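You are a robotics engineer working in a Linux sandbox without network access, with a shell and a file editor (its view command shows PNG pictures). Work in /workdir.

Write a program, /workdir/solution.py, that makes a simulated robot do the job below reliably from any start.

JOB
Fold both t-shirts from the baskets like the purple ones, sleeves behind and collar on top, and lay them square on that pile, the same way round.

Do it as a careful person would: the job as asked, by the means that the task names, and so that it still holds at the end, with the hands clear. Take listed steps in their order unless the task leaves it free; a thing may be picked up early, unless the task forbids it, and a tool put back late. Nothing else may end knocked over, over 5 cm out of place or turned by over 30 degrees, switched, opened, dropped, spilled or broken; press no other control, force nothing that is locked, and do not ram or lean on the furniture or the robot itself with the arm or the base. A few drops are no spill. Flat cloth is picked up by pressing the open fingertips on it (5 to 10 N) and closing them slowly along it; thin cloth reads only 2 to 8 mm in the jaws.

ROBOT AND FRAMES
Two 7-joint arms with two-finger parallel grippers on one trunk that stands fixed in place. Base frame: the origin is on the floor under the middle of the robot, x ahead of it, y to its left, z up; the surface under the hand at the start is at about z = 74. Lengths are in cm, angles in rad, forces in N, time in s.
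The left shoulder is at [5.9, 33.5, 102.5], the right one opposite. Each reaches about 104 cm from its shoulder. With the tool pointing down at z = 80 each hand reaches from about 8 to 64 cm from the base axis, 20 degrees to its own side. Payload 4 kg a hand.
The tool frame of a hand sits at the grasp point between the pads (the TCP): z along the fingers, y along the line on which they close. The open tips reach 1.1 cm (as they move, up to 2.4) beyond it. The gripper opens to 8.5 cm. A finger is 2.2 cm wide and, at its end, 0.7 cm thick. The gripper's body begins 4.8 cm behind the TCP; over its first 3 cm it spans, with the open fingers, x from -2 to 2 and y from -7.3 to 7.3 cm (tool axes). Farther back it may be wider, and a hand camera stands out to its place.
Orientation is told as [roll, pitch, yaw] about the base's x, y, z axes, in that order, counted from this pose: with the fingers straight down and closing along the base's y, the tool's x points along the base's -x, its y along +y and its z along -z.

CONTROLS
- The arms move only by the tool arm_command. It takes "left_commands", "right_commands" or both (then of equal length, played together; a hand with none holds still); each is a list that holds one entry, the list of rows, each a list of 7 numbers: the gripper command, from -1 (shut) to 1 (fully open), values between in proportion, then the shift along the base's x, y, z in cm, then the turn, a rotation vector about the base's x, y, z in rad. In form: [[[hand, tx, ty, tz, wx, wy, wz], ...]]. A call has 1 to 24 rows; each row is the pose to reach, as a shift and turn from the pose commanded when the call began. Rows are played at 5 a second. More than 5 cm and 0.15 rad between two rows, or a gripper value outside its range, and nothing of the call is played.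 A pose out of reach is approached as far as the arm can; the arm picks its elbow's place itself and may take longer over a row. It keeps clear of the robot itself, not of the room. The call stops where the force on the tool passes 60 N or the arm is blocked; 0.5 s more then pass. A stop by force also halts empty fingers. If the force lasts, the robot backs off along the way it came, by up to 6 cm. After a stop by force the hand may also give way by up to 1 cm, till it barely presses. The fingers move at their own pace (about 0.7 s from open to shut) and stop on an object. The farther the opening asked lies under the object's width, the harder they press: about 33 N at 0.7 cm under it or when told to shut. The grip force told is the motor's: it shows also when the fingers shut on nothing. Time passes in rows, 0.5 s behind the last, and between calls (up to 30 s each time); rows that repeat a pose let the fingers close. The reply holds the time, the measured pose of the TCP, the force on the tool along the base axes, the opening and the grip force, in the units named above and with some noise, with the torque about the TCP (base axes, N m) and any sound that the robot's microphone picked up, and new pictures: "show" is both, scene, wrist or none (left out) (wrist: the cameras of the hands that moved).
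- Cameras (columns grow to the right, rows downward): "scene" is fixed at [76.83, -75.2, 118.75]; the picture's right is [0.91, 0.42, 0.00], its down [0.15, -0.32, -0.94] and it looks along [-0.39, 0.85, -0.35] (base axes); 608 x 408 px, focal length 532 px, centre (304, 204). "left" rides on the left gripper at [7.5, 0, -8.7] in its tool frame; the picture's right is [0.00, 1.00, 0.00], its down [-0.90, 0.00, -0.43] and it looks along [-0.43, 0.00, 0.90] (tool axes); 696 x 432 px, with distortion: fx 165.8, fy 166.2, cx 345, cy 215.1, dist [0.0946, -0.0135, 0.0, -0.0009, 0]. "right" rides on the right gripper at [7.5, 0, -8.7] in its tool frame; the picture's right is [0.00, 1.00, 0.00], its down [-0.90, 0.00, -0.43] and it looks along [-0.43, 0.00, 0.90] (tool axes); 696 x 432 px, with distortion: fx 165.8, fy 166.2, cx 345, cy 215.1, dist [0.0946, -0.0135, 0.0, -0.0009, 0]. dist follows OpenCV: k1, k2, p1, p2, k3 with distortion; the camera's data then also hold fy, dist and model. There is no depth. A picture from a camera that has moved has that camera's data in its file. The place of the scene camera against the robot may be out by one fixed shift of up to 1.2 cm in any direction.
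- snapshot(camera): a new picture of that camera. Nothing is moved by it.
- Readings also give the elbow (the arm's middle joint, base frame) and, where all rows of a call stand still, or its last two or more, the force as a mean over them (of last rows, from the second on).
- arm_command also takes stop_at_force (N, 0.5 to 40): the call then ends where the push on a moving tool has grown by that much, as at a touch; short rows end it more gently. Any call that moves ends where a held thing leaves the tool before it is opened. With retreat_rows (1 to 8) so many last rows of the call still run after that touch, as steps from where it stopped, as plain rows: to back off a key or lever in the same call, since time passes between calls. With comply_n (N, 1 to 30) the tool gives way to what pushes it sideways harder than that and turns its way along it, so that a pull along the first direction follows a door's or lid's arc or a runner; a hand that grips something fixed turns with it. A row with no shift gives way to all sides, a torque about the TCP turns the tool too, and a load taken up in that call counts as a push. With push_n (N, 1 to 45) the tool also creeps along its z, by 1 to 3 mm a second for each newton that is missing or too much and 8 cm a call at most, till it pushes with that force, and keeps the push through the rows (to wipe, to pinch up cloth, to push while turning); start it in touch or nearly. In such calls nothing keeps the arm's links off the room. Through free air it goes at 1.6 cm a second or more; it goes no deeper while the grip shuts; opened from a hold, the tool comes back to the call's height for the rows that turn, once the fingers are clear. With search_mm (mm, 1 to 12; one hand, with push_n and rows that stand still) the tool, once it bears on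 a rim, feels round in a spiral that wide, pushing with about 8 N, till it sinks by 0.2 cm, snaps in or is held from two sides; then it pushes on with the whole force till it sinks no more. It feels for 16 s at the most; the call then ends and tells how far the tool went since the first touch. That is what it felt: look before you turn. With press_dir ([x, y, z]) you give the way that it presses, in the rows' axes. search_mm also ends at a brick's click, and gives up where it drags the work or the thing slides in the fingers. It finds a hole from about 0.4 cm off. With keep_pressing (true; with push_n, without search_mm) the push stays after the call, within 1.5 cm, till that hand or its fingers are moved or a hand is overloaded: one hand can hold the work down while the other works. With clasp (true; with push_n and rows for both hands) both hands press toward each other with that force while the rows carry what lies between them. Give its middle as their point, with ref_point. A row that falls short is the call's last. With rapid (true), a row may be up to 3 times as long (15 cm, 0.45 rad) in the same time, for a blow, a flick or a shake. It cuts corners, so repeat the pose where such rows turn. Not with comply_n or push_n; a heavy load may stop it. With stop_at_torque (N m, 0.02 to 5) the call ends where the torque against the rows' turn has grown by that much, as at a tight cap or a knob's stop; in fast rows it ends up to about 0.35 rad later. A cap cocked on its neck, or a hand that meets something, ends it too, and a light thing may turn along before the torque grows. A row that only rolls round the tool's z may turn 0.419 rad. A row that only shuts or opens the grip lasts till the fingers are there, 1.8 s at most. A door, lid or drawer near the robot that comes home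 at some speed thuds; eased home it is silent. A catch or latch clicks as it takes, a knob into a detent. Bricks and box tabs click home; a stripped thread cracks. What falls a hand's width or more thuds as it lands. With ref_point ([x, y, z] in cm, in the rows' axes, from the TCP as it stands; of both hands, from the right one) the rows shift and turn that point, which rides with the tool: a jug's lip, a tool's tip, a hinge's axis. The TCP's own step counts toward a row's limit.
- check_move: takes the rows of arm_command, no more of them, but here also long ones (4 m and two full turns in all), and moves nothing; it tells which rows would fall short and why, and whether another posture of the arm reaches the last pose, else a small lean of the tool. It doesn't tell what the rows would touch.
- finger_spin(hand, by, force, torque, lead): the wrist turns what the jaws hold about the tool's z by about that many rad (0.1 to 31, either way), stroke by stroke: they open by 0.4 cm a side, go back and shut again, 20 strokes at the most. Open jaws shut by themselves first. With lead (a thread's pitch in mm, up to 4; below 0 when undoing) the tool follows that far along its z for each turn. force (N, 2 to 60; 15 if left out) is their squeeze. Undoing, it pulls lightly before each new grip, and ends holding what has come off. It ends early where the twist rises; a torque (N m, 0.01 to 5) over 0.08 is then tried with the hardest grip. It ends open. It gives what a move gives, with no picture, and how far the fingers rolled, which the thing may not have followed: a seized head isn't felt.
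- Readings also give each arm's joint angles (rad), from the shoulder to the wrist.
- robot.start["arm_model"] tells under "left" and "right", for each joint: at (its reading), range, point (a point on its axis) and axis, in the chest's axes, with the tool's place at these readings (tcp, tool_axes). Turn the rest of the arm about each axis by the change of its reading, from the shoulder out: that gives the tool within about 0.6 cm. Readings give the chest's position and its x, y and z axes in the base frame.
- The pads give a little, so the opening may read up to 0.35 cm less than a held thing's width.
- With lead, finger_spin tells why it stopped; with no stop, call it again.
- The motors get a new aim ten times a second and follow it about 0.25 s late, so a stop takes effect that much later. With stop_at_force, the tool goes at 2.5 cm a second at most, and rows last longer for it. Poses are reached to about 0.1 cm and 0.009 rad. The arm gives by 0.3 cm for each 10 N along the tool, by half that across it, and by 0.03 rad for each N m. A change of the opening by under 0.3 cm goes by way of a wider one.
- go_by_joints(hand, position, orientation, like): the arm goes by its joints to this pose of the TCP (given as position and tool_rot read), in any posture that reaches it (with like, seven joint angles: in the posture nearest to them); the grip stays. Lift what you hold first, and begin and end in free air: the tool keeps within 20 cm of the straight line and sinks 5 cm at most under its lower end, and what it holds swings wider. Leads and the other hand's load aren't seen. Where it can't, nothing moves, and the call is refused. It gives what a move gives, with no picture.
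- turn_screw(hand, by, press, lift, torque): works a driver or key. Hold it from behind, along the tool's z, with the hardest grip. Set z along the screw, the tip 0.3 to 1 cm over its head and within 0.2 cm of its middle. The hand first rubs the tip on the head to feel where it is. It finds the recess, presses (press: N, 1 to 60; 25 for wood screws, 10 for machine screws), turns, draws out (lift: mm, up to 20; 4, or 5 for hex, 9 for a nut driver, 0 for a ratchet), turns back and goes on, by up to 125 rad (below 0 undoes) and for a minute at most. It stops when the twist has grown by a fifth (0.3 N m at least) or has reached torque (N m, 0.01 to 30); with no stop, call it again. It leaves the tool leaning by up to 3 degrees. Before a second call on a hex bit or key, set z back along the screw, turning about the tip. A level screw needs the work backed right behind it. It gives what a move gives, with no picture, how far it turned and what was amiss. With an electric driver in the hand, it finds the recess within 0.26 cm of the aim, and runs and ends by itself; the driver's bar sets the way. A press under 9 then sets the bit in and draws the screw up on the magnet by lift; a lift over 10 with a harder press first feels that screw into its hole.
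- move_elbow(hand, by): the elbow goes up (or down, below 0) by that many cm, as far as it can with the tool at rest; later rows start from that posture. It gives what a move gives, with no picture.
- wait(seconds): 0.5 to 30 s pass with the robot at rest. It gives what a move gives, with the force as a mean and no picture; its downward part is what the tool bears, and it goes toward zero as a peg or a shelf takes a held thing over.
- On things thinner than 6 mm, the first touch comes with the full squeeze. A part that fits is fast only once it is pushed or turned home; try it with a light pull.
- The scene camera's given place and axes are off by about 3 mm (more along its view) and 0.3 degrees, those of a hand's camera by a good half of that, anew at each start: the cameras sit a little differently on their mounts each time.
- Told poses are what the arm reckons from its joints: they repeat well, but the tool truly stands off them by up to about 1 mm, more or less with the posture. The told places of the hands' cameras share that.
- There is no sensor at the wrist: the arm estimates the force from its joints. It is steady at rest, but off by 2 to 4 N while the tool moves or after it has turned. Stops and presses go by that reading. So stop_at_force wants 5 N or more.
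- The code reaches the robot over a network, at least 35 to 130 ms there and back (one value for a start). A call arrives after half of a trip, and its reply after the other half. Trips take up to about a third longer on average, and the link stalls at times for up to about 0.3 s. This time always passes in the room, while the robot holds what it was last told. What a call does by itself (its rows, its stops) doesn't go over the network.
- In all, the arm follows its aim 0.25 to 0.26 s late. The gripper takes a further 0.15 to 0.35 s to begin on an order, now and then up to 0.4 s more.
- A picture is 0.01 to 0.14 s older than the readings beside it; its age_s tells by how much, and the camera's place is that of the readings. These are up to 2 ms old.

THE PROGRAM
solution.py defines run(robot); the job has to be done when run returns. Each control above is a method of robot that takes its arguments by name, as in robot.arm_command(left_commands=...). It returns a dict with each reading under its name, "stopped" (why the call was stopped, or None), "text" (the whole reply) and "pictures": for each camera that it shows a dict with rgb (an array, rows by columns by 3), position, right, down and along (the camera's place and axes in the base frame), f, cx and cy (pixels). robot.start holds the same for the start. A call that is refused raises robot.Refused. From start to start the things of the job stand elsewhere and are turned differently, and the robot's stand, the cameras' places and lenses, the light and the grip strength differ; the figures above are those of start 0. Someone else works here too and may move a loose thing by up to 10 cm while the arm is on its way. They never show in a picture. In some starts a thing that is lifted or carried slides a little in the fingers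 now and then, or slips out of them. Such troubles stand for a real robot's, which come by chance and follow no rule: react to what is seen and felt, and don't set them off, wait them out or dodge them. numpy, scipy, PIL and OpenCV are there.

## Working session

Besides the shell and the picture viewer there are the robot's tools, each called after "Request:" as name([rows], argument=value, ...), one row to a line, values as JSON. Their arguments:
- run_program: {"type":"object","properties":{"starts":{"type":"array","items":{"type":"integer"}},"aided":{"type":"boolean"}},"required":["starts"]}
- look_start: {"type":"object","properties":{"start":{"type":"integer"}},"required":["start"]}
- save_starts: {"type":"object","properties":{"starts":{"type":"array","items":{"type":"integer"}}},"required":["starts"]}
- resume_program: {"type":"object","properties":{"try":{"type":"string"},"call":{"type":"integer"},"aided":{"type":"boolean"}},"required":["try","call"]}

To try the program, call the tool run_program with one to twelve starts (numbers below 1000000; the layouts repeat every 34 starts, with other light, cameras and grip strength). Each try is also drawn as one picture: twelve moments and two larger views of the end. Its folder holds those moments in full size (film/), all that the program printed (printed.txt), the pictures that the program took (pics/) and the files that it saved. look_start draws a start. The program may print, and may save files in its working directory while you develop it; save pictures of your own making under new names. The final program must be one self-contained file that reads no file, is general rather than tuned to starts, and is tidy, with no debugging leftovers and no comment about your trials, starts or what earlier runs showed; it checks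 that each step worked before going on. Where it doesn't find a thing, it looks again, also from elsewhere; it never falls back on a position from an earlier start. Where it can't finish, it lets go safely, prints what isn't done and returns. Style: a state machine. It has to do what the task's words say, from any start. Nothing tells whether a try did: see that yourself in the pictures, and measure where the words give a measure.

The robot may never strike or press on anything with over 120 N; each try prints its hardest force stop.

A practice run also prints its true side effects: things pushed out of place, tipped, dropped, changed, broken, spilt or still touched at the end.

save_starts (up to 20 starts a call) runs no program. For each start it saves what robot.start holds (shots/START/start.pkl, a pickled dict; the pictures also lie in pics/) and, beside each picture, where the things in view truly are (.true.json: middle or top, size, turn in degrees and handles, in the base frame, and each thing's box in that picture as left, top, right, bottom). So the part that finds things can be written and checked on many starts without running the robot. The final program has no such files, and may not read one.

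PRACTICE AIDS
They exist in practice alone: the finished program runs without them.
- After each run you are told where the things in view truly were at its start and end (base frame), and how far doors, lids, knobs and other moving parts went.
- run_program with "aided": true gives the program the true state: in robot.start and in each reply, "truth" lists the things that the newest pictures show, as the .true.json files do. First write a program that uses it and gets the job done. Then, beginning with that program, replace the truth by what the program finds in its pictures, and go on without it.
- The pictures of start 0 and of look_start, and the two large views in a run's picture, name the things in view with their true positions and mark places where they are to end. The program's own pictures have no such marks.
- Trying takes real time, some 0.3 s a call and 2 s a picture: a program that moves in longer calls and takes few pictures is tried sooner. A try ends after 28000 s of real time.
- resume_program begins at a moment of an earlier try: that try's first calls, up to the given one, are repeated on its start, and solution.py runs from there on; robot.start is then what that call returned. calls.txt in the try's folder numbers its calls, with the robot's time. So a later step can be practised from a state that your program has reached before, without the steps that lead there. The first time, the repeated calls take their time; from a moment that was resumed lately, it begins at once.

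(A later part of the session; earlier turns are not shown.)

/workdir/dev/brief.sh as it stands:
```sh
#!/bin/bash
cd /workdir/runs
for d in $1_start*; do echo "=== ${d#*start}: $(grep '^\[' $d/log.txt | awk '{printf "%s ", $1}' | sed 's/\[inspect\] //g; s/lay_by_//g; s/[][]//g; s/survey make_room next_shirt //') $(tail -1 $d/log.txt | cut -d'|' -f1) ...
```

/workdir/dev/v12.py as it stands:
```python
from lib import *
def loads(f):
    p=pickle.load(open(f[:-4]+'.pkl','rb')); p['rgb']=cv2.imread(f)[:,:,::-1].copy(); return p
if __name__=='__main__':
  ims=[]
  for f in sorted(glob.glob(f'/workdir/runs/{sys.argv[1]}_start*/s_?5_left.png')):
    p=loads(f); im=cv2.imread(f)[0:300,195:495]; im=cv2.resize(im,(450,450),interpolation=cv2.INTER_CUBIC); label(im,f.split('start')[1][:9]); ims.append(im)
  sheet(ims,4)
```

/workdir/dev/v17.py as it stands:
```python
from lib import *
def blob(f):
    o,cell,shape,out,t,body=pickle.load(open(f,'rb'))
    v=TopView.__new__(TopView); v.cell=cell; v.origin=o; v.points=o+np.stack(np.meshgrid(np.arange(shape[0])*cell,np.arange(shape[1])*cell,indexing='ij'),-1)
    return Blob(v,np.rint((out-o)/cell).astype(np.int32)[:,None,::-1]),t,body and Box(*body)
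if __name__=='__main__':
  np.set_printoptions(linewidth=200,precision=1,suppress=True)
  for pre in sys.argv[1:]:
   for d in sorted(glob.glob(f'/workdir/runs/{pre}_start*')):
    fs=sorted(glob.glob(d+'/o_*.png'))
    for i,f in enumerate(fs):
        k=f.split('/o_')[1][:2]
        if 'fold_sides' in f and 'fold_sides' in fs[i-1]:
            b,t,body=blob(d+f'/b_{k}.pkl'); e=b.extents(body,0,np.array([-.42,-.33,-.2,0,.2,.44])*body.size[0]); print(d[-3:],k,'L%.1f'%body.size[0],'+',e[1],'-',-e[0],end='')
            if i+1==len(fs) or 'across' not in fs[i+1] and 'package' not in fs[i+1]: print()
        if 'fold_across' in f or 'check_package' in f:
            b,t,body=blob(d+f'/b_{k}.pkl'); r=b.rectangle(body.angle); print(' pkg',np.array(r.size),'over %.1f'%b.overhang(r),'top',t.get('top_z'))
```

Request:
run_program(starts=[545,547,549,550,552,553,555,559,561,565,570,574], aided=true)

```text
start 545: the program ran to its end; ended at 739 s after 303 calls; force stops 0; side effects: none; picture: runs/021_start545/film.png
truly, at the start (base frame, cm): yellow t-shirt middle [57.5, 43.1, 77.0], its own corners (two of the hem, then the upper outer ends) [[55.7, 44.0, 74.5], [58.9, 38.0, 74.5], [60.9, 34.3, 74.9], [51.2, 50.7, 74.5]], the middle of its top edge [57.0, 31.6, 74.5], 24% lying open; orange t-shirt middle [70.9, -28.5, 77.0], its own corners (two of the hem, then the upper outer ends) [[72.5, -29.6, 74.5], [70.2, -23.2, 74.5], [68.7, -19.2, 74.9], [76.1, -36.8, 74.5]], the middle of its top edge [73.0, -17.2, 74.5], 24% lying open; cream basket middle [58.1, 41.5, 76.0], turned -93.0 degrees; grey basket middle [70.5, -26.8, 76.0], turned -100.0 degrees; folded purple t-shirt middle [84.5, 39.6, 77.1], turned -89.0 degrees
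truly, at the end (base frame, cm): yellow t-shirt middle [84.3, 37.9, 79.5], its own corners (two of the hem, then the upper outer ends) [[87.8, 44.2, 78.9], [93.5, 32.9, 78.9], [87.7, 37.6, 79.3], [87.5, 45.3, 78.9]], the middle of its top edge [97.2, 35.3, 78.4], 30% lying open; orange t-shirt middle [63.0, 0.5, 74.9], its own corners (two of the hem, then the upper outer ends) [[85.7, 3.2, 75.7], [81.7, -5.1, 75.7], [55.9, -6.5, 76.6], [55.6, 6.2, 76.7]], the middle of its top edge [43.4, 1.3, 74.2], 50% lying open
truly, parts that move: pink kit box inner wall turns from 90 (shut) to 0 (open) degrees: 0 at the start, 0 to 0 on the way, 0 at the end; pink kit box wall top turns from 90 (shut) to 0 (open) degrees: -0 at the start, -0 to -0 on the way, -0 at the end; pink kit box front wall turns from 90 (shut) to 0 (open) degrees: -0 at the start, -0 to -0 on the way, -0 at the end; pink kit box right front ear turns from 90 (shut) to 0 (open) degrees: -0 at the start, -0 to -0 on the way, -0 at the end; pink kit box left front ear turns from 90 (shut) to 0 (open) degrees: -0 at the start, -0 to -0 on the way, -0 at the end

start 547: the program ran to its end; ended at 717 s after 308 calls; force stops 0; side effects: none; picture: runs/021_start547/film.png
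truly, at the start (base frame, cm): yellow t-shirt middle [59.8, 38.1, 77.0], its own corners (two of the hem, then the upper outer ends) [[58.0, 38.9, 74.5], [61.3, 33.0, 74.5], [63.4, 29.3, 74.9], [53.4, 45.6, 74.5]], the middle of its top edge [59.5, 26.6, 74.5], 24% lying open; orange t-shirt middle [68.9, -36.3, 77.0], its own corners (two of the hem, then the upper outer ends) [[70.4, -37.5, 74.5], [68.7, -30.9, 74.5], [67.5, -26.9, 74.9], [73.4, -45.0, 74.5]], the middle of its top edge [71.9, -25.2, 74.5], 24% lying open; cream basket middle [60.5, 36.5, 76.0], turned -92.0 degrees; folded purple t-shirt middle [89.5, 34.6, 77.1], turned -89.0 degrees
truly, at the end (base frame, cm): yellow t-shirt middle [87.8, 37.8, 79.1], its own corners (two of the hem, then the upper outer ends) [[95.0, 42.3, 79.2], [94.2, 35.3, 78.7], [91.9, 33.5, 79.2], [89.2, 42.0, 79.8]], the middle of its top edge [99.3, 36.6, 79.5], 29% lying open; orange t-shirt middle [87.7, 36.7, 81.6], its own corners (two of the hem, then the upper outer ends) [[95.9, 42.2, 80.7], [94.7, 32.7, 80.7], [92.0, 30.7, 81.9], [94.0, 41.4, 81.9]], the middle of its top edge [99.5, 36.2, 79.7], 31% lying open; cream basket middle [60.5, 36.5, 76.0], turned -92.0 degrees; pink kit box right front ear middle [51.1, -68.7, 74.1], turned to -0.0 degrees (shut 90.0, open 0.0); pink kit box inner wall middle [61.2, -63.1, 74.1], turned to 0.0 degrees (shut 90.0, open 0.0); grey basket middle [68.2, -34.3, 76.0], turned -107.0 degrees; pink kit box wall top middle [61.2, -65.9, 74.1], turned to -0.0 degrees (shut 90.0, open 0.0)
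truly, parts that move: pink kit box inner wall turns from 90 (shut) to 0 (open) degrees: 0 at the start, 0 to 0 on the way, 0 at the end; pink kit box wall top turns from 90 (shut) to 0 (open) degrees: -0 at the start, -0 to -0 on the way, -0 at the end; pink kit box front wall turns from 90 (shut) to 0 (open) degrees: -0 at the start, -0 to -0 on the way, -0 at the end; pink kit box right front ear turns from 90 (shut) to 0 (open) degrees: -0 at the start, -0 to -0 on the way, -0 at the end; pink kit box left front ear turns from 90 (shut) to 0 (open) degrees: -0 at the start, -0 to -0 on the way, -0 at the end
Both shirts lie folded on the pile.

start 549: the program ran to its end; ended at 706 s after 284 calls; force stops 0; side effects: none; picture: runs/021_start549/film.png
truly, at the start (base frame, cm): yellow t-shirt middle [50.6, 39.7, 77.0], its own corners (two of the hem, then the upper outer ends) [[48.9, 40.5, 74.5], [52.4, 34.7, 74.5], [54.6, 31.1, 74.9], [43.9, 46.9, 74.5]], the middle of its top edge [50.9, 28.2, 74.5], 24% lying open; orange t-shirt middle [57.4, -37.1, 77.0], its own corners (two of the hem, then the upper outer ends) [[59.2, -37.8, 74.5], [55.6, -32.1, 74.5], [53.3, -28.5, 74.9], [64.1, -44.2, 74.5]], the middle of its top edge [57.0, -25.6, 74.5], 24% lying open; cream basket middle [51.4, 38.1, 76.0], turned -89.0 degrees; folded purple t-shirt middle [79.5, 34.5, 77.1], turned -89.0 degrees
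truly, at the end (base frame, cm): yellow t-shirt middle [77.5, 32.5, 79.7], its own corners (two of the hem, then the upper outer ends) [[86.6, 38.5, 79.7], [86.3, 29.3, 79.3], [78.2, 26.5, 79.4], [80.9, 34.9, 79.7]], the middle of its top edge [88.7, 31.8, 78.3], 27% lying open; orange t-shirt middle [56.3, 3.6, 75.0], its own corners (two of the hem, then the upper outer ends) [[42.4, -17.6, 74.2], [73.2, -16.7, 75.0], [72.6, 9.4, 74.1], [38.8, 13.1, 74.1]], the middle of its top edge [56.2, 11.8, 74.2], 70% lying open; grey basket middle [48.9, -37.6, 76.0], turned -90.0 degrees
truly, parts that move: pink kit box inner wall turns from 90 (shut) to 0 (open) degrees: 0 at the start, 0 to 0 on the way, 0 at the end; pink kit box wall top turns from 90 (shut) to 0 (open) degrees: -0 at the start, -0 to -0 on the way, -0 at the end; pink kit box right front ear turns from 90 (shut) to 0 (open) degrees: -0 at the start, -0 to -0 on the way, -0 at the end; pink kit box front wall turns from 90 (shut) to 0 (open) degrees: -0 at the start, -0 to -0 on the way, -0 at the end; pink kit box left front ear turns from 90 (shut) to 0 (open) degrees: -0 at the start, -0 to -0 on the way, -0 at the end

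start 550: the program ran to its end; ended at 810 s after 351 calls; force stops 0; side effects: none; picture: runs/021_start550/film.png
truly, at the start (base frame, cm): yellow t-shirt middle [58.5, 63.5, 77.0], its own corners (two of the hem, then the upper outer ends) [[56.7, 64.2, 74.5], [60.4, 58.5, 74.5], [62.8, 55.0, 74.9], [51.6, 70.5, 74.5]], the middle of its top edge [59.1, 52.0, 74.5], 24% lying open; orange t-shirt middle [69.4, -7.4, 77.0], its own corners (two of the hem, then the upper outer ends) [[71.2, -8.0, 74.5], [67.2, -2.5, 74.5], [64.7, 0.8, 74.9], [76.7, -14.0, 74.5]], the middle of its top edge [68.1, 4.0, 74.5], 24% lying open; cream basket middle [59.3, 61.9, 76.0], turned -87.0 degrees; grey basket middle [68.5, -5.9, 76.0], turned -84.0 degrees
truly, at the end (base frame, cm): yellow t-shirt middle [88.2, 20.0, 78.4], its own corners (two of the hem, then the upper outer ends) [[96.4, 28.5, 74.6], [95.3, 11.5, 79.0], [91.9, 19.1, 78.7], [92.5, 27.5, 74.4]], the middle of its top edge [100.4, 21.7, 78.3], 31% lying open; orange t-shirt middle [61.6, 24.2, 75.5], its own corners (two of the hem, then the upper outer ends) [[54.1, 25.5, 77.6], [54.1, 21.3, 76.1], [61.5, 21.7, 75.0], [61.4, 28.3, 75.9]], the middle of its top edge [49.6, 23.6, 74.3], 29% lying open; grey basket middle [59.6, -14.1, 76.0], turned -90.0 degrees; cream basket middle [59.3, 61.9, 76.0], turned -87.0 degrees; pink kit box inner wall middle [61.2, -38.1, 74.1], turned to 0.0 degrees (shut 90.0, open 0.0)
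truly, parts that move: pink kit box inner wall turns from 90 (shut) to 0 (open) degrees: 0 at the start, 0 to 0 on the way, 0 at the end; pink kit box wall top turns from 90 (shut) to 0 (open) degrees: -0 at the start, -0 to -0 on the way, -0 at the end; pink kit box front wall turns from 90 (shut) to 0 (open) degrees: -0 at the start, -0 to -0 on the way, -0 at the end; pink kit box right front ear turns from 90 (shut) to 0 (open) degrees: -0 at the start, -0 to -0 on the way, -0 at the end; pink kit box right side turns from 90 (shut) to 0 (open) degrees: -0 at the start, -0 to -0 on the way, -0 at the end; pink kit box right back ear turns from 90 (shut) to 0 (open) degrees: 0 at the start, 0 to 0 on the way, 0 at the end; pink kit box back wall turns from 90 (shut) to 0 (open) degrees: -0 at the start, -0 to -0 on the way, -0 at the end; pink kit box left front ear turns from 90 (shut) to 0 (open) degrees: -0 at the start, -0 to -0 on the way, -0 at the end

start 552: the program ran to its end; ended at 819 s after 365 calls; force stops 0; side effects: none; picture: runs/021_start552/film.png
truly, at the start (base frame, cm): yellow t-shirt middle [59.6, 65.6, 77.0], its own corners (two of the hem, then the upper outer ends) [[57.8, 66.4, 74.5], [61.2, 60.6, 74.5], [63.4, 56.9, 74.9], [53.1, 73.0, 74.5]], the middle of its top edge [59.6, 54.1, 74.5], 24% lying open; orange t-shirt middle [72.2, -6.8, 77.0], its own corners (two of the hem, then the upper outer ends) [[74.0, -7.6, 74.5], [70.8, -1.7, 74.5], [68.8, 2.0, 74.9], [78.6, -14.3, 74.5]], the middle of its top edge [72.6, 4.7, 74.5], 24% lying open; cream basket middle [60.3, 64.0, 76.0], turned -90.0 degrees; grey basket middle [71.6, -5.2, 76.0], turned -92.0 degrees
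truly, at the end (base frame, cm): yellow t-shirt middle [87.4, 71.7, 78.0], its own corners (two of the hem, then the upper outer ends) [[95.4, 76.9, 77.6], [96.5, 66.5, 79.0], [88.1, 68.4, 79.4], [88.8, 77.1, 77.9]], the middle of its top edge [98.6, 71.7, 78.4], 24% lying open; orange t-shirt middle [88.4, 69.2, 81.0], its own corners (two of the hem, then the upper outer ends) [[96.0, 75.3, 79.4], [96.8, 62.9, 80.1], [91.6, 64.3, 81.3], [93.5, 75.3, 80.1]], the middle of its top edge [100.1, 66.0, 79.4], 29% lying open; cream basket middle [60.3, 64.0, 76.0], turned -90.0 degrees; folded purple t-shirt middle [89.5, 64.6, 77.1], turned -86.0 degrees; folded purple t-shirt middle [90.5, 64.8, 75.0], turned -89.0 degrees
truly, parts that move: pink kit box inner wall turns from 90 (shut) to 0 (open) degrees: 0 at the start, 0 to 0 on the way, 0 at the end; pink kit box wall top turns from 90 (shut) to 0 (open) degrees: -0 at the start, -0 to -0 on the way, -0 at the end; pink kit box front wall turns from 90 (shut) to 0 (open) degrees: -0 at the start, -0 to -0 on the way, -0 at the end; pink kit box right front ear turns from 90 (shut) to 0 (open) degrees: -0 at the start, -0 to -0 on the way, -0 at the end; pink kit box left front ear turns from 90 (shut) to 0 (open) degrees: -0 at the start, -0 to -0 on the way, -0 at the end; pink kit box right side turns from 90 (shut) to 0 (open) degrees: -0 at the start, -0 to -0 on the way, -0 at the end; pink kit box right back ear turns from 90 (shut) to 0 (open) degrees: 0 at the start, 0 to 0 on the way, 0 at the end; pink kit box back wall turns from 90 (shut) to 0 (open) degrees: -0 at the start, -0 to -0 on the way, -0 at the end

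start 553: the program ran to its end; ended at 534 s after 230 calls; force stops 0; side effects: none; picture: runs/021_start553/film.png
truly, at the start (base frame, cm): yellow t-shirt middle [58.3, 34.6, 77.0], its own corners (two of the hem, then the upper outer ends) [[56.5, 35.4, 74.5], [59.9, 29.6, 74.5], [62.1, 25.9, 74.9], [51.6, 41.9, 74.5]], the middle of its top edge [58.3, 23.1, 74.5], 24% lying open; orange t-shirt middle [69.0, -36.3, 77.0], its own corners (two of the hem, then the upper outer ends) [[70.1, -37.8, 74.5], [70.2, -31.1, 74.5], [70.2, -26.8, 74.9], [70.9, -45.9, 74.5]], the middle of its top edge [74.9, -26.4, 74.5], 24% lying open; cream basket middle [59.0, 33.0, 76.0], turned -90.0 degrees
truly, at the end (base frame, cm): yellow t-shirt middle [84.5, 31.1, 79.3], its own corners (two of the hem, then the upper outer ends) [[92.9, 35.7, 78.8], [89.7, 25.3, 78.9], [84.9, 25.2, 79.0], [90.1, 30.4, 79.4]], the middle of its top edge [96.9, 29.6, 78.3], 31% lying open; orange t-shirt middle [84.8, 31.9, 81.7], its own corners (two of the hem, then the upper outer ends) [[92.9, 37.4, 80.4], [92.7, 28.9, 80.2], [90.6, 29.1, 81.7], [87.7, 36.4, 81.5]], the middle of its top edge [95.7, 32.2, 78.5], 28% lying open; cream basket middle [59.0, 33.0, 76.0], turned -90.0 degrees; pink kit box inner wall middle [56.2, -68.1, 74.1], turned to 0.0 degrees (shut 90.0, open 0.0); pink kit box right front ear middle [46.1, -73.7, 74.1], turned to -0.0 degrees (shut 90.0, open 0.0); pink kit box wall top middle [56.2, -70.9, 74.1], turned to -0.0 degrees (shut 90.0, open 0.0); grey basket middle [69.3, -34.6, 76.0], turned -121.0 degrees
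truly, parts that move: pink kit box inner wall turns from 90 (shut) to 0 (open) degrees: 0 at the start, 0 to 0 on the way, 0 at the end; pink kit box wall top turns from 90 (shut) to 0 (open) degrees: -0 at the start, -0 to -0 on the way, -0 at the end; pink kit box front wall turns from 90 (shut) to 0 (open) degrees: -0 at the start, -0 to -0 on the way, -0 at the end; pink kit box right front ear turns from 90 (shut) to 0 (open) degrees: -0 at the start, -0 to -0 on the way, -0 at the end; pink kit box left front ear turns from 90 (shut) to 0 (open) degrees: -0 at the start, -0 to -0 on the way, -0 at the end; pink kit box left side turns from 90 (shut) to 0 (open) degrees: -0 at the start, -0 to -0 on the way, -0 at the end; pink kit box right side turns from 90 (shut) to 0 (open) degrees: -0 at the start, -0 to -0 on the way, -0 at the end; pink kit box left back ear turns from 90 (shut) to 0 (open) degrees: 0 at the start, 0 to 0 on the way, 0 at the end
Both shirts lie folded on the pile.

start 555: the program ran to its end; ended at 670 s after 281 calls; force stops 0; side effects: none; picture: runs/021_start555/film.png
truly, at the start (base frame, cm): yellow t-shirt middle [42.7, 37.7, 77.0], its own corners (two of the hem, then the upper outer ends) [[41.0, 38.5, 74.5], [44.4, 32.6, 74.5], [46.5, 29.0, 74.9], [36.2, 45.0, 74.5]], the middle of its top edge [42.7, 26.2, 74.5], 24% lying open; orange t-shirt middle [58.1, -32.5, 77.0], its own corners (two of the hem, then the upper outer ends) [[60.0, -32.6, 74.5], [54.7, -28.4, 74.5], [51.4, -25.8, 74.9], [66.8, -36.9, 74.5]], the middle of its top edge [53.9, -21.8, 74.5], 24% lying open; cream basket middle [43.5, 36.1, 76.0], turned -90.0 degrees; folded purple t-shirt middle [69.5, 34.6, 77.1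], turned -89.0 degrees; folded purple t-shirt middle [70.5, 35.0, 75.0], turned -91.0 degrees; grey basket middle [56.8, -31.3, 76.0], turned -69.0 degrees
truly, at the end (base frame, cm): yellow t-shirt middle [68.0, 34.5, 79.4], its own corners (two of the hem, then the upper outer ends) [[76.2, 39.8, 78.6], [77.0, 30.4, 78.6], [70.1, 29.5, 79.0], [68.1, 37.3, 79.9]], the middle of its top edge [78.6, 35.1, 79.6], 28% lying open; orange t-shirt middle [68.6, 34.5, 81.8], its own corners (two of the hem, then the upper outer ends) [[75.6, 42.1, 80.3], [74.9, 26.6, 80.9], [73.4, 32.8, 81.1], [75.0, 35.7, 80.2]], the middle of its top edge [81.6, 33.6, 78.6], 32% lying open; cream basket middle [43.5, 36.1, 76.0], turned -90.0 degrees; grey basket middle [56.8, -31.4, 76.0], turned -69.0 degrees; pink kit box inner wall middle [41.2, -63.1, 74.1], turned to 0.0 degrees (shut 90.0, open 0.0); pink kit box wall top middle [41.2, -65.9, 74.1], turned to -0.0 degrees (shut 90.0, open 0.0); folded purple t-shirt middle [69.3, 34.1, 77.1], turned -86.0 degrees; pink kit box front wall middle [41.2, -68.7, 74.1], turned to -0.0 degrees (shut 90.0, open 0.0); pink kit box left front ear middle [51.4, -68.7, 74.1], turned to -0.0 degrees (shut 90.0, open 0.0); folded purple t-shirt middle [70.5, 34.6, 75.0], turned -89.0 degrees; pink kit box right front ear middle [31.1, -68.7, 74.1], turned to -0.0 degrees (shut 90.0, open 0.0); bead pot middle [59.2, -69.0, 74.8], turned -90.0 degrees
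truly, parts that move: pink kit box inner wall turns from 90 (shut) to 0 (open) degrees: 0 at the start, 0 to 0 on the way, 0 at the end; pink kit box wall top turns from 90 (shut) to 0 (open) degrees: -0 at the start, -0 to -0 on the way, -0 at the end; pink kit box front wall turns from 90 (shut) to 0 (open) degrees: -0 at the start, -0 to -0 on the way, -0 at the end; pink kit box right front ear turns from 90 (shut) to 0 (open) degrees: -0 at the start, -0 to -0 on the way, -0 at the end; pink kit box left front ear turns from 90 (shut) to 0 (open) degrees: -0 at the start, -0 to -0 on the way, -0 at the end; pink kit box left side turns from 90 (shut) to 0 (open) degrees: -0 at the start, -0 to -0 on the way, -0 at the end; pink kit box right side turns from 90 (shut) to 0 (open) degrees: -0 at the start, -0 to -0 on the way, -0 at the end; pink kit box left back ear turns from 90 (shut) to 0 (open) degrees: 0 at the start, 0 to 0 on the way, 0 at the end
Both shirts lie folded on the pile.

start 559: the program ran to its end; ended at 829 s after 338 calls; force stops 0; side effects: none; picture: runs/021_start559/film.png
truly, at the start (base frame, cm): yellow t-shirt middle [38.2, 72.4, 77.0], its own corners (two of the hem, then the upper outer ends) [[36.5, 73.2, 74.5], [39.9, 67.3, 74.5], [42.0, 63.7, 74.9], [31.7, 79.8, 74.5]], the middle of its top edge [38.2, 60.9, 74.5], 24% lying open; orange t-shirt middle [44.8, -3.7, 77.0], its own corners (two of the hem, then the upper outer ends) [[46.5, -4.6, 74.5], [43.5, 1.5, 74.5], [41.6, 5.3, 74.9], [50.9, -11.4, 74.5]], the middle of its top edge [45.5, 7.8, 74.5], 24% lying open; folded purple t-shirt middle [64.5, 69.6, 77.1], turned -89.0 degrees; cream basket middle [39.0, 70.8, 76.0], turned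 -91.0 degrees; grey basket middle [44.2, -2.0, 76.0], turned -94.0 degrees; folded purple t-shirt middle [65.5, 70.0, 75.0], turned -91.0 degrees
truly, at the end (base frame, cm): yellow t-shirt middle [62.9, 69.4, 79.3], its own corners (two of the hem, then the upper outer ends) [[71.2, 73.9, 79.2], [72.7, 67.0, 78.7], [66.3, 65.8, 79.0], [66.9, 77.2, 79.4]], the middle of its top edge [73.5, 69.0, 78.3], 27% lying open; orange t-shirt middle [63.9, 69.4, 81.8], its own corners (two of the hem, then the upper outer ends) [[72.0, 73.0, 80.8], [71.8, 67.4, 82.3], [64.4, 64.2, 82.5], [68.1, 76.6, 82.7]], the middle of its top edge [74.0, 69.4, 78.4], 28% lying open; cream basket middle [39.0, 70.8, 76.0], turned -91.0 degrees; pink kit box left side middle [46.4, -44.4, 74.1], turned to -0.0 degrees (shut 90.0, open 0.0); pink kit box middle [36.2, -44.4, 74.1], turned -180.0 degrees; bead pot middle [54.2, -41.5, 74.8], turned -90.0 degrees; bead pot middle [54.2, -49.0, 74.8], turned -90.0 degrees; pink kit box left back ear middle [46.4, -55.0, 74.1], turned to 0.0 degrees (shut 90.0, open 0.0); pink kit box left front ear middle [46.4, -33.7, 74.1], turned to -0.0 degrees (shut 90.0, open 0.0); pink kit box back wall middle [36.2, -55.1, 74.1], turned to -0.0 degrees (shut 90.0, open 0.0); bead pot middle [54.2, -34.0, 74.8], turned -90.0 degrees; leaflet middle [69.9, -51.0, 87.3], turned -90.0 degrees; pink kit box front wall middle [36.2, -33.7, 74.1], turned to -0.0 degrees (shut 90.0, open 0.0); elastic reel middle [54.2, -57.0, 74.8], turned -90.0 degrees; pink kit box wall top middle [36.2, -30.9, 74.1], turned to -0.0 degrees (shut 90.0, open 0.0); folded purple t-shirt middle [64.6, 68.6, 77.1], turned -85.0 degrees
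truly, parts that move: pink kit box inner wall turns from 90 (shut) to 0 (open) degrees: 0 at the start, 0 to 0 on the way, 0 at the end; pink kit box wall top turns from 90 (shut) to 0 (open) degrees: -0 at the start, -0 to -0 on the way, -0 at the end; pink kit box front wall turns from 90 (shut) to 0 (open) degrees: -0 at the start, -0 to -0 on the way, -0 at the end; pink kit box right front ear turns from 90 (shut) to 0 (open) degrees: -0 at the start, -0 to -0 on the way, -0 at the end; pink kit box left front ear turns from 90 (shut) to 0 (open) degrees: -0 at the start, -0 to -0 on the way, -0 at the end; pink kit box left side turns from 90 (shut) to 0 (open) degrees: -0 at the start, -0 to -0 on the way, -0 at the end; pink kit box left back ear turns from 90 (shut) to 0 (open) degrees: 0 at the start, 0 to 0 on the way, 0 at the end; pink kit box back wall turns from 90 (shut) to 0 (open) degrees: -0 at the start, -0 to -0 on the way, -0 at the end
Both shirts lie folded on the pile.

start 561: the program ran to its end; ended at 762 s after 336 calls; force stops 0; side effects: none; picture: runs/021_start561/film.png
truly, at the start (base frame, cm): yellow t-shirt middle [59.0, 58.1, 77.0], its own corners (two of the hem, then the upper outer ends) [[57.2, 58.8, 74.5], [60.8, 53.1, 74.5], [63.1, 49.5, 74.9], [52.2, 65.2, 74.5]], the middle of its top edge [59.4, 46.6, 74.5], 24% lying open; orange t-shirt middle [81.1, -17.3, 77.0], its own corners (two of the hem, then the upper outer ends) [[82.4, -18.8, 74.5], [81.9, -12.1, 74.5], [81.6, -7.8, 74.9], [83.8, -26.8, 74.5]], the middle of its top edge [86.2, -7.0, 74.5], 24% lying open
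truly, at the end (base frame, cm): yellow t-shirt middle [89.2, 61.4, 78.2], its own corners (two of the hem, then the upper outer ends) [[97.0, 64.7, 78.0], [94.6, 54.2, 79.4], [90.0, 55.6, 79.5], [96.0, 63.7, 78.2]], the middle of its top edge [101.0, 58.0, 77.7], 26% lying open; orange t-shirt middle [87.7, 60.3, 80.9], its own corners (two of the hem, then the upper outer ends) [[94.6, 66.4, 80.4], [92.3, 54.2, 81.1], [91.9, 60.2, 80.5], [93.2, 64.8, 81.1]], the middle of its top edge [100.5, 58.4, 78.4], 32% lying open; cream basket middle [59.8, 56.5, 76.0], turned -89.0 degrees; folded purple t-shirt middle [89.1, 54.5, 77.1], turned -89.0 degrees; folded purple t-shirt middle [89.8, 54.6, 75.0], turned -91.0 degrees
truly, parts that move: pink kit box inner wall turns from 90 (shut) to 0 (open) degrees: 0 at the start, 0 to 0 on the way, 0 at the end; pink kit box wall top turns from 90 (shut) to 0 (open) degrees: -0 at the start, -0 to -0 on the way, -0 at the end; pink kit box front wall turns from 90 (shut) to 0 (open) degrees: -0 at the start, -0 to -0 on the way, -0 at the end; pink kit box right front ear turns from 90 (shut) to 0 (open) degrees: -0 at the start, -0 to -0 on the way, -0 at the end; pink kit box right side turns from 90 (shut) to 0 (open) degrees: -0 at the start, -0 to -0 on the way, -0 at the end; pink kit box right back ear turns from 90 (shut) to 0 (open) degrees: 0 at the start, 0 to 0 on the way, 0 at the end; pink kit box left front ear turns from 90 (shut) to 0 (open) degrees: -0 at the start, -0 to -0 on the way, -0 at the end; pink kit box left side turns from 90 (shut) to 0 (open) degrees: -0 at the start, -0 to -0 on the way, -0 at the end

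start 565: the program ran to its end; ended at 761 s after 332 calls; force stops 0; side effects: none; picture: runs/021_start565/film.png
truly, at the start (base frame, cm): yellow t-shirt middle [60.0, 46.2, 77.0], its own corners (two of the hem, then the upper outer ends) [[58.3, 47.2, 74.5], [60.8, 40.9, 74.5], [62.4, 37.0, 74.9], [54.6, 54.4, 74.5]], the middle of its top edge [58.2, 34.8, 74.5], 24% lying open; orange t-shirt middle [81.3, -35.1, 77.0], its own corners (two of the hem, then the upper outer ends) [[83.2, -35.4, 74.5], [78.3, -30.7, 74.5], [75.3, -27.8, 74.9], [89.6, -40.4, 74.5]], the middle of its top edge [78.1, -24.1, 74.5], 24% lying open; cream basket middle [60.4, 44.5, 76.0], turned -99.0 degrees
truly, at the end (base frame, cm): yellow t-shirt middle [88.4, 47.8, 79.0], its own corners (two of the hem, then the upper outer ends) [[96.1, 52.4, 78.5], [95.7, 45.1, 78.8], [89.3, 41.8, 79.0], [91.1, 48.1, 79.9]], the middle of its top edge [100.7, 46.4, 78.6], 29% lying open; orange t-shirt middle [88.6, 47.2, 81.5], its own corners (two of the hem, then the upper outer ends) [[94.9, 52.1, 80.6], [95.4, 44.5, 80.9], [91.7, 41.8, 81.6], [92.2, 53.0, 81.0]], the middle of its top edge [101.1, 45.8, 78.8], 31% lying open; cream basket middle [60.4, 44.5, 76.0], turned -99.0 degrees; pink kit box right front ear middle [51.1, -58.7, 74.1], turned to -0.0 degrees (shut 90.0, open 0.0); pink kit box inner wall middle [61.2, -53.1, 74.1], turned to 0.0 degrees (shut 90.0, open 0.0); pink kit box wall top middle [61.2, -55.9, 74.1], turned to -0.0 degrees (shut 90.0, open 0.0); pink kit box front wall middle [61.2, -58.7, 74.1], turned to -0.0 degrees (shut 90.0, open 0.0); pink kit box right side middle [51.1, -69.4, 74.1], turned to -0.0 degrees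 (shut 90.0, open 0.0)
truly, parts that move: pink kit box inner wall turns from 90 (shut) to 0 (open) degrees: 0 at the start, 0 to 0 on the way, 0 at the end; pink kit box wall top turns from 90 (shut) to 0 (open) degrees: -0 at the start, -0 to -0 on the way, -0 at the end; pink kit box left front ear turns from 90 (shut) to 0 (open) degrees: -0 at the start, -0 to -0 on the way, -0 at the end; pink kit box front wall turns from 90 (shut) to 0 (open) degrees: -0 at the start, -0 to -0 on the way, -0 at the end; pink kit box right front ear turns from 90 (shut) to 0 (open) degrees: -0 at the start, -0 to -0 on the way, -0 at the end; pink kit box right side turns from 90 (shut) to 0 (open) degrees: -0 at the start, -0 to -0 on the way, -0 at the end; pink kit box left side turns from 90 (shut) to 0 (open) degrees: -0 at the start, -0 to -0 on the way, -0 at the end; pink kit box left back ear turns from 90 (shut) to 0 (open) degrees: 0 at the start, 0 to 0 on the way, 0 at the end
Both shirts lie folded on the pile.

start 570: the program ran to its end; ended at 746 s after 331 calls; force stops 0; side effects: none; picture: runs/021_start570/film.png
truly, at the start (base frame, cm): yellow t-shirt middle [52.2, 64.8, 77.0], its own corners (two of the hem, then the upper outer ends) [[50.4, 65.5, 74.5], [54.3, 59.9, 74.5], [56.7, 56.5, 74.9], [45.0, 71.6, 74.5]], the middle of its top edge [53.2, 53.4, 74.5], 24% lying open; orange t-shirt middle [53.9, -6.8, 77.0], its own corners (two of the hem, then the upper outer ends) [[55.5, -8.0, 74.5], [53.4, -1.5, 74.5], [52.0, 2.5, 74.9], [58.9, -15.4, 74.5]], the middle of its top edge [56.3, 4.4, 74.5], 24% lying open; cream basket middle [53.0, 63.3, 76.0], turned -85.0 degrees; grey basket middle [53.6, -5.1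, 76.0], turned -102.0 degrees; folded purple t-shirt middle [79.5, 64.5, 77.1], turned -89.0 degrees; folded purple t-shirt middle [80.5, 64.9, 75.0], turned -91.0 degrees
truly, at the end (base frame, cm): yellow t-shirt middle [78.2, 66.6, 79.1], its own corners (two of the hem, then the upper outer ends) [[85.6, 72.4, 78.5], [86.3, 63.3, 78.6], [83.1, 63.8, 78.9], [83.0, 70.7, 79.6]], the middle of its top edge [90.4, 66.3, 79.1], 30% lying open; orange t-shirt middle [78.2, 66.3, 81.7], its own corners (two of the hem, then the upper outer ends) [[86.6, 72.3, 81.3], [85.5, 61.4, 80.3], [80.5, 62.0, 82.0], [82.5, 75.4, 81.9]], the middle of its top edge [90.5, 66.6, 79.4], 30% lying open; pink kit box right side middle [41.0, -49.4, 74.1], turned to -0.0 degrees (shut 90.0, open 0.0); pink kit box right front ear middle [41.0, -38.7, 74.1], turned to -0.0 degrees (shut 90.0, open 0.0); cream basket middle [53.0, 63.3, 76.0], turned -85.0 degrees; pink kit box middle [51.2, -49.4, 74.1], turned -180.0 degrees; pink kit box front wall middle [51.2, -38.8, 74.1], turned to -0.0 degrees (shut 90.0, open 0.0); pink kit box wall top middle [51.2, -35.9, 74.1], turned to -0.0 degrees (shut 90.0, open 0.0); pink kit box inner wall middle [51.2, -33.1, 74.1], turned to 0.0 degrees (shut 90.0, open 0.0); pink kit box right back ear middle [41.1, -60.1, 74.1], turned to 0.0 degrees (shut 90.0, open 0.0); pink kit box back wall middle [51.2, -60.1, 74.1], turned to -0.0 degrees (shut 90.0, open 0.0); pink kit box left side middle [61.4, -49.4, 74.1], turned to -0.0 degrees (shut 90.0, open 0.0); pink kit box left front ear middle [61.4, -38.7, 74.1], turned to -0.0 degrees (shut 90.0, open 0.0); pink kit box left back ear middle [61.3, -60.1, 74.1], turned to 0.0 degrees (shut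 90.0, open 0.0); bead pot middle [69.2, -46.5, 74.8], turned -90.0 degrees; bead pot middle [69.2, -39.0, 74.8], turned -90.0 degrees
truly, parts that move: pink kit box inner wall turns from 90 (shut) to 0 (open) degrees: 0 at the start, 0 to 0 on the way, 0 at the end; pink kit box wall top turns from 90 (shut) to 0 (open) degrees: -0 at the start, -0 to -0 on the way, -0 at the end; pink kit box front wall turns from 90 (shut) to 0 (open) degrees: -0 at the start, -0 to -0 on the way, -0 at the end; pink kit box right front ear turns from 90 (shut) to 0 (open) degrees: -0 at the start, -0 to -0 on the way, -0 at the end; pink kit box left front ear turns from 90 (shut) to 0 (open) degrees: -0 at the start, -0 to -0 on the way, -0 at the end; pink kit box right side turns from 90 (shut) to 0 (open) degrees: -0 at the start, -0 to -0 on the way, -0 at the end; pink kit box right back ear turns from 90 (shut) to 0 (open) degrees: 0 at the start, 0 to 0 on the way, 0 at the end; pink kit box back wall turns from 90 (shut) to 0 (open) degrees: -0 at the start, -0 to -0 on the way, -0 at the end
Both shirts lie folded on the pile.

start 574: the program ran to its end; ended at 721 s after 325 calls; force stops 0; side effects: none; picture: runs/021_start574/film.png
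truly, at the start (base frame, cm): yellow t-shirt middle [36.0, 80.0, 77.0], its own corners (two of the hem, then the upper outer ends) [[34.1, 80.5, 74.5], [38.4, 75.3, 74.5], [41.1, 72.0, 74.9], [28.3, 86.2, 74.5]], the middle of its top edge [37.8, 68.7, 74.5], 24% lying open; orange t-shirt middle [41.0, 8.3, 77.0], its own corners (two of the hem, then the upper outer ends) [[42.7, 7.6, 74.5], [39.3, 13.4, 74.5], [37.1, 17.0, 74.9], [47.6, 1.1, 74.5]], the middle of its top edge [40.9, 19.8, 74.5], 24% lying open; grey basket middle [40.2, 9.9, 76.0], turned -90.0 degrees; pink kit box inner wall middle [36.2, -18.1, 74.1], turned to 0.0 degrees (shut 90.0, open 0.0); folded purple t-shirt middle [64.5, 79.5, 77.1], turned -89.0 degrees; cream basket middle [37.0, 78.6, 76.0], turned -81.0 degrees; pink kit box wall top middle [36.2, -20.9, 74.1], turned to -0.0 degrees (shut 90.0, open 0.0); folded purple t-shirt middle [65.5, 79.9, 75.0], turned -91.0 degrees; pink kit box front wall middle [36.2, -23.8, 74.1], turned to -0.0 degrees (shut 90.0, open 0.0); pink kit box left front ear middle [46.4, -23.7, 74.1], turned to -0.0 degrees (shut 90.0, open 0.0); pink kit box right front ear middle [26.0, -23.7, 74.1], turned to -0.0 degrees (shut 90.0, open 0.0)
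truly, at the end (base frame, cm): yellow t-shirt middle [62.7, 81.8, 79.3], its own corners (two of the hem, then the upper outer ends) [[71.2, 85.2, 78.6], [71.8, 77.7, 78.6], [68.6, 80.4, 78.6], [65.5, 88.8, 78.8]], the middle of its top edge [73.8, 80.8, 78.5], 27% lying open; orange t-shirt middle [64.2, 81.1, 81.7], its own corners (two of the hem, then the upper outer ends) [[73.8, 85.3, 80.5], [72.2, 77.3, 80.4], [69.6, 75.1, 81.7], [69.3, 84.9, 81.9]], the middle of its top edge [74.5, 80.8, 78.6], 27% lying open; pink kit box left back ear middle [46.3, -45.1, 74.1], turned to 0.0 degrees (shut 90.0, open 0.0); cream basket middle [37.0, 78.6, 76.0], turned -81.0 degrees; elastic reel middle [54.2, -47.0, 74.8], turned -90.0 degrees; pink kit box back wall middle [36.2, -45.1, 74.1], turned to -0.0 degrees (shut 90.0, open 0.0); bead pot middle [54.2, -39.0, 74.8], turned -90.0 degrees; pink kit box left side middle [46.4, -34.4, 74.1], turned to -0.0 degrees (shut 90.0, open 0.0); pink kit box left lid wing middle [45.3, -55.6, 74.1], turned to 0.0 degrees (shut 90.0, open 0.0); leaflet middle [69.9, -41.0, 87.3], turned -90.0 degrees; pink kit box middle [36.2, -34.4, 74.1], turned -180.0 degrees; pink kit box lid middle [36.2, -55.3, 74.1], turned to 0.0 degrees (shut 90.0, open 0.0); clasp tin middle [54.2, -56.0, 74.8], turned -85.0 degrees; bead pot middle [54.2, -31.5, 74.8], turned -90.0 degrees; folded purple t-shirt middle [64.9, 79.6, 77.1], turned -86.0 degrees; pink kit box right back ear middle [26.1, -45.1, 74.1], turned to 0.0 degrees (shut 90.0, open 0.0)
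truly, parts that move: pink kit box inner wall turns from 90 (shut) to 0 (open) degrees: 0 at the start, 0 to 0 on the way, 0 at the end; pink kit box wall top turns from 90 (shut) to 0 (open) degrees: -0 at the start, -0 to -0 on the way, -0 at the end; pink kit box front wall turns from 90 (shut) to 0 (open) degrees: -0 at the start, -0 to -0 on the way, -0 at the end; pink kit box left front ear turns from 90 (shut) to 0 (open) degrees: -0 at the start, -0 to -0 on the way, -0 at the end; pink kit box right front ear turns from 90 (shut) to 0 (open) degrees: -0 at the start, -0 to -0 on the way, -0 at the end; pink kit box left back ear turns from 90 (shut) to 0 (open) degrees: 0 at the start, 0 to 0 on the way, 0 at the end; pink kit box back wall turns from 90 (shut) to 0 (open) degrees: -0 at the start, -0 to -0 on the way, -0 at the end; pink kit box left side turns from 90 (shut) to 0 (open) degrees: -0 at the start, -0 to -0 on the way, -0 at the end
Both shirts lie folded on the pile.
```

```bash
cd /workdir/dev; bash brief.sh 021 220; python3 v21.py 021
```

```text
=== 545: one_end two_ends hem fold_sides fold_across check_package fetch_pile stack check_stack return_pile next_shirt one_end two_ends two_ends hem two_ends two_ends two_ends two_ends two_ends hem hem hem fold_sides fold_across end  [end] #303 t=739.0 real=7561 
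LIMIT
=== 547: one_end two_ends hem fold_sides fold_across check_package fetch_pile stack check_stack return_pile next_shirt one_end two_ends two_ends two_ends hem fold_sides fold_across check_package fetch_pile stack check_stack return_pile next_shirt tidy_up end  [end] #308 t=717.4 real=6281 
=== 549: one_end two_ends two_ends two_ends hem fold_sides fold_across check_package fetch_pile stack check_stack return_pile next_shirt one_end two_ends two_ends two_ends one_end two_ends two_ends two_ends two_ends two_ends hem two_ends hem hem end  [end] #284 t=705.6 real=7341 
LIMIT
=== 550: one_end two_ends hem fold_sides fold_across recover two_ends two_ends hem fold_sides fold_across check_package fetch_pile stack check_stack return_pile next_shirt one_end two_ends hem fold_sides fold_across check_package fetch_pile stack end  [end] #351 t=810.1 real=7772 
TROUBLE fold_across ('the cloth slipped out') [[58, 30, 77, 33, -26, 135, 0], [56, 20, 77, 42, 46, 47, 0]]
LIMIT
=== 552: one_end two_ends hem fold_sides fold_across check_package fetch_pile stack check_stack return_pile next_shirt one_end two_ends hem fold_sides fold_across check_package fetch_pile stack check_stack return_pile next_shirt end  [end] #365 t=819.2 real=7525 
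LIMIT
=== 553: one_end two_ends hem fold_sides fold_across check_package fetch_pile recover check_package fetch_pile stack check_stack return_pile next_shirt one_end two_ends hem fold_sides fold_across check_package fetch_pile stack check_stack return_pile next_shirt tidy_up end  [end] #230 t=533.5 real=4797 
TROUBLE fetch_pile ('the left elbow would meet the wall') [[84, 36, 75, 15, -9, -73, 0], [58, -4, 104, 27, 31, 49, 8]]
=== 555: one_end two_ends hem fold_sides fold_across check_package fetch_pile stack check_stack return_pile next_shirt one_end two_ends hem two_ends two_ends two_ends two_ends hem fold_sides fold_across check_package fetch_pile stack check_stack return_pile next_shirt tidy_up end  [end] #281 t=670.2 real=6695 
=== 559: one_end two_ends two_ends hem fold_sides fold_across check_package fetch_pile stack check_stack return_pile next_shirt one_end two_ends two_ends hem two_ends hem fold_sides fold_across check_package fetch_pile stack check_stack return_pile next_shirt tidy_up end  [end] #338 t=829.1 real=7286 
=== 561: one_end two_ends hem fold_sides fold_across check_package fetch_pile stack check_stack return_pile next_shirt one_end two_ends hem fold_sides fold_across check_package fetch_pile stack check_stack return_pile next_shirt end  [end] #336 t=761.8 real=7536 
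LIMIT
=== 565: one_end two_ends hem fold_sides fold_across check_package fetch_pile stack check_stack return_pile next_shirt one_end two_ends two_ends hem fold_sides fold_across check_package fetch_pile stack check_stack return_pile next_shirt tidy_up end  [end] #332 t=760.9 real=7180 
=== 570: one_end two_ends hem fold_sides fold_across check_package fetch_pile stack check_stack return_pile next_shirt one_end two_ends hem fold_sides fold_across check_package fetch_pile stack check_stack return_pile next_shirt tidy_up end  [end] #331 t=745.6 real=6994 
=== 574: one_end two_ends hem fold_sides fold_across check_package fetch_pile stack check_stack return_pile next_shirt one_end two_ends hem fold_sides fold_across check_package fetch_pile stack check_stack return_pile next_shirt tidy_up end  [end] #325 t=721.4 real=6519 
545 ye est-top [-0.5  0.2] -1 bot [1.2 0.7] c [-11.6  -8.8  10.4 -10.3  10.3   6.7 -13.1   8. ] hem [ 1.2  6.5  7.  -4.7] neck [10.7 -2.3] 78.4 top 82.1 seen x -13.7 11.5 y -10.4 10.6 over 1.5 a -4
547 ye est-top [0.2 0.4] -2 bot [1.  0.4] c [-11.4  -8.5  10.9  -9.5  10.9   9.3 -10.9   9.5] hem [ 6.2  4.7  5.4 -2.3] neck [11.7 -0.7] 78.2 top 81.4 seen x -12.2 11.9 y -9.9 10.2 over 0.4 a -3
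547 or est-top [-0.5  0.6] -3 bot [1.1 0. ] c [-12.7  -7.    9.1 -10.8  11.1   8.2 -11.1   9.5] hem [ 6.9  5.5  5.6 -3.9] neck [10.5 -0.4] 79.7 top 83.9 seen x -12.7 10.8 y -9.6 10.0 over 1.2 a -6
549 ye est-top [-0.6  0.5] -1 bot [1.  0.4] c [-11.6  -8.2   9.   -8.3   8.9   9.1 -11.3   8.6] hem [ 7.2  6.2  6.7 -3. ] neck [ 9.2 -0.5] 78.3 top 82.2 seen x -12.7 10.3 y -8.8 11.2 over 1.0 a 1
550 ye est-top [-0.3  0.2] 0 bot [1.3 0.5] c [-12.5  -8.1   8.8 -10.7   9.9   9.5 -11.2   8.6] hem [ 7.5  7.6  5.3 -7.7] neck [10.7 -1.1] 78.3 top 82.1 seen x -12.6 11.1 y -11.5 11.0 over 0.7 a -2
552 ye est-top [0.  0.4] -2 bot [1.1 0.1] c [-11.8  -8.1   9.4 -10.1   8.7   9.8 -11.    9.5] hem [ 6.9  4.2  7.5 -5.4] neck [ 9.6 -2.2] 78.3 top 82.4 seen x -12.0 11.4 y -10.2 10.7 over 1.2 a -2
552 or est-top [0.  1.4] -4 bot [1.1 0.9] c [-11.8  -6.2   8.8 -10.4  10.5   8.6 -10.1  10.3] hem [ 7.1  6.6  7.  -6. ] neck [10.4 -3. ] 79.2 top 83.8 seen x -12.4 9.3 y -8.8 11.0 over 0.7 a -5
553 ye est-top [-0.   0.7] -0 bot [1.3 0.6] c [-11.8  -7.4   9.9  -9.7  10.2  10.8 -10.4   9.6] hem [ 6.9  5.5  4.4 -4.9] neck [11.2 -0.2] 78.3 top 81.8 seen x -12.8 11.6 y -9.7 11.5 over 0.9 a -1
553 or est-top [-0.4  1.2] 2 bot [1.3 0.6] c [-10.7  -7.1  10.5  -7.4   9.2  11.  -12.2   8.2] hem [ 6.5  7.4  6.8 -1.1] neck [9.5 2.3] 78.5 top 83.9 seen x -12.5 9.7 y -7.9 11.4 over 0.7 a 4
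555 ye est-top [0.2 0.3] 0 bot [1.  0.4] c [-10.8  -8.4  10.2  -9.6  10.2   9.4 -10.8   8.8] hem [ 7.5  5.1  7.6 -4.3] neck [10.9  0.4] 78.3 top 81.6 seen x -12.3 11.6 y -9.7 10.2 over 0.7 a -0
555 or est-top [0.2 0.5] -2 bot [1.  0.4] c [-11.7  -8.2  10.7  -9.2   9.6  10.8  -9.9  10. ] hem [ 6.8  7.4  5.2 -8. ] neck [12.2 -1.5] 78.6 top 84.9 seen x -12.1 11.3 y -11.0 11.5 over 1.0 a -1
559 ye est-top [0.  0.3] 0 bot [1.3 0.4] c [-11.2  -8.5   9.4 -10.1  10.1   7.2 -11.    8. ] hem [ 7.4  3.7  8.2 -3.2] neck [ 9.7 -1.4] 78.3 top 82.0 seen x -12.0 11.4 y -10.3 9.8 over 1.1 a -2
559 or est-top [0.3 0.3] -2 bot [1.2 0.1] c [-11.2  -7.2  10.1 -10.3  11.3   7.3 -10.5   8. ] hem [ 7.7  3.   7.  -2.6] neck [ 9.3 -0.7] 78.4 top 84.1 seen x -11.5 10.5 y -9.7 9.8 over 0.8 a -3
561 ye est-top [0.1 0.1] -0 bot [1.3 0.4] c [-11.7  -8.   11.2  -9.3  10.5   9.7 -11.4   8.5] hem [ 5.8  4.9  6.  -5.6] neck [11.7 -1.2] 78.2 top 81.8 seen x -12.5 11.9 y -9.8 10.2 over 0.5 a 0
561 or est-top [0.1 1.2] -4 bot [1.  0.7] c [-12.8  -6.8  10.9  -8.3  10.9  10.1 -10.8  10.7] hem [ 5.8  7.1  3.2 -4.6] neck [11.4 -0.4] 78.5 top 84.0 seen x -13.4 10.5 y -8.6 11.4 over 0.8 a -3
565 ye est-top [-0.3  0.2] -2 bot [1.3 0.4] c [-12.2  -7.6  10.3  -9.6  10.    9.3 -10.6   9.5] hem [ 6.3  4.3  5.5 -2.8] neck [11.  -1.7] 78.3 top 81.8 seen x -12.6 11.8 y -10.0 9.9 over 0.9 a -3
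565 or est-top [-0.5  0.7] -4 bot [1.2 0.5] c [-12.7  -6.5   9.4  -9.9  11.    7.8 -11.9   9.1] hem [ 4.9  5.   4.9 -2.5] neck [10.9 -1.6] 79.1 top 83.8 seen x -12.9 11.1 y -9.2 10.6 over 1.5 a -5
570 ye est-top [-0.2  0.3] 0 bot [1.4 0.5] c [-12.5  -7.6  10.  -10.6   9.3  10.2 -11.4   8.2] hem [ 6.7  5.   6.  -4.2] neck [11.1 -1.6] 78.3 top 82.2 seen x -13.1 11.6 y -10.7 10.6 over 1.3 a -1
570 or est-top [-0.7  0.4] -3 bot [1.  0.1] c [-12.4  -7.6  10.3  -8.5  10.7   7.9 -11.    8.9] hem [ 7.2  5.4  5.  -5.3] neck [10.6 -0.7] 79.4 top 84.6 seen x -13.2 10.3 y -9.2 10.9 over 1.6 a -2
574 ye est-top [-0.6  0.6] -1 bot [1.  0.2] c [-11.9  -7.4  10.   -8.9  10.2   7.8 -10.6   8.8] hem [ 7.1  3.4  7.3 -3.9] neck [10.1 -1. ] 78.3 top 82.1 seen x -12.5 11.4 y -9.5 9.8 over 0.9 a -3
574 or est-top [-0.1  0.4] -5 bot [1.1 0.7] c [-11.2  -7.1   9.4 -10.1  11.3   7.3  -9.8   8.6] hem [ 9.3  3.3  7.2 -4.6] neck [ 9.7 -1.2] 78.6 top 84.5 seen x -11.9 11.1 y -9.8 9.8 over 0.7 a -5
```

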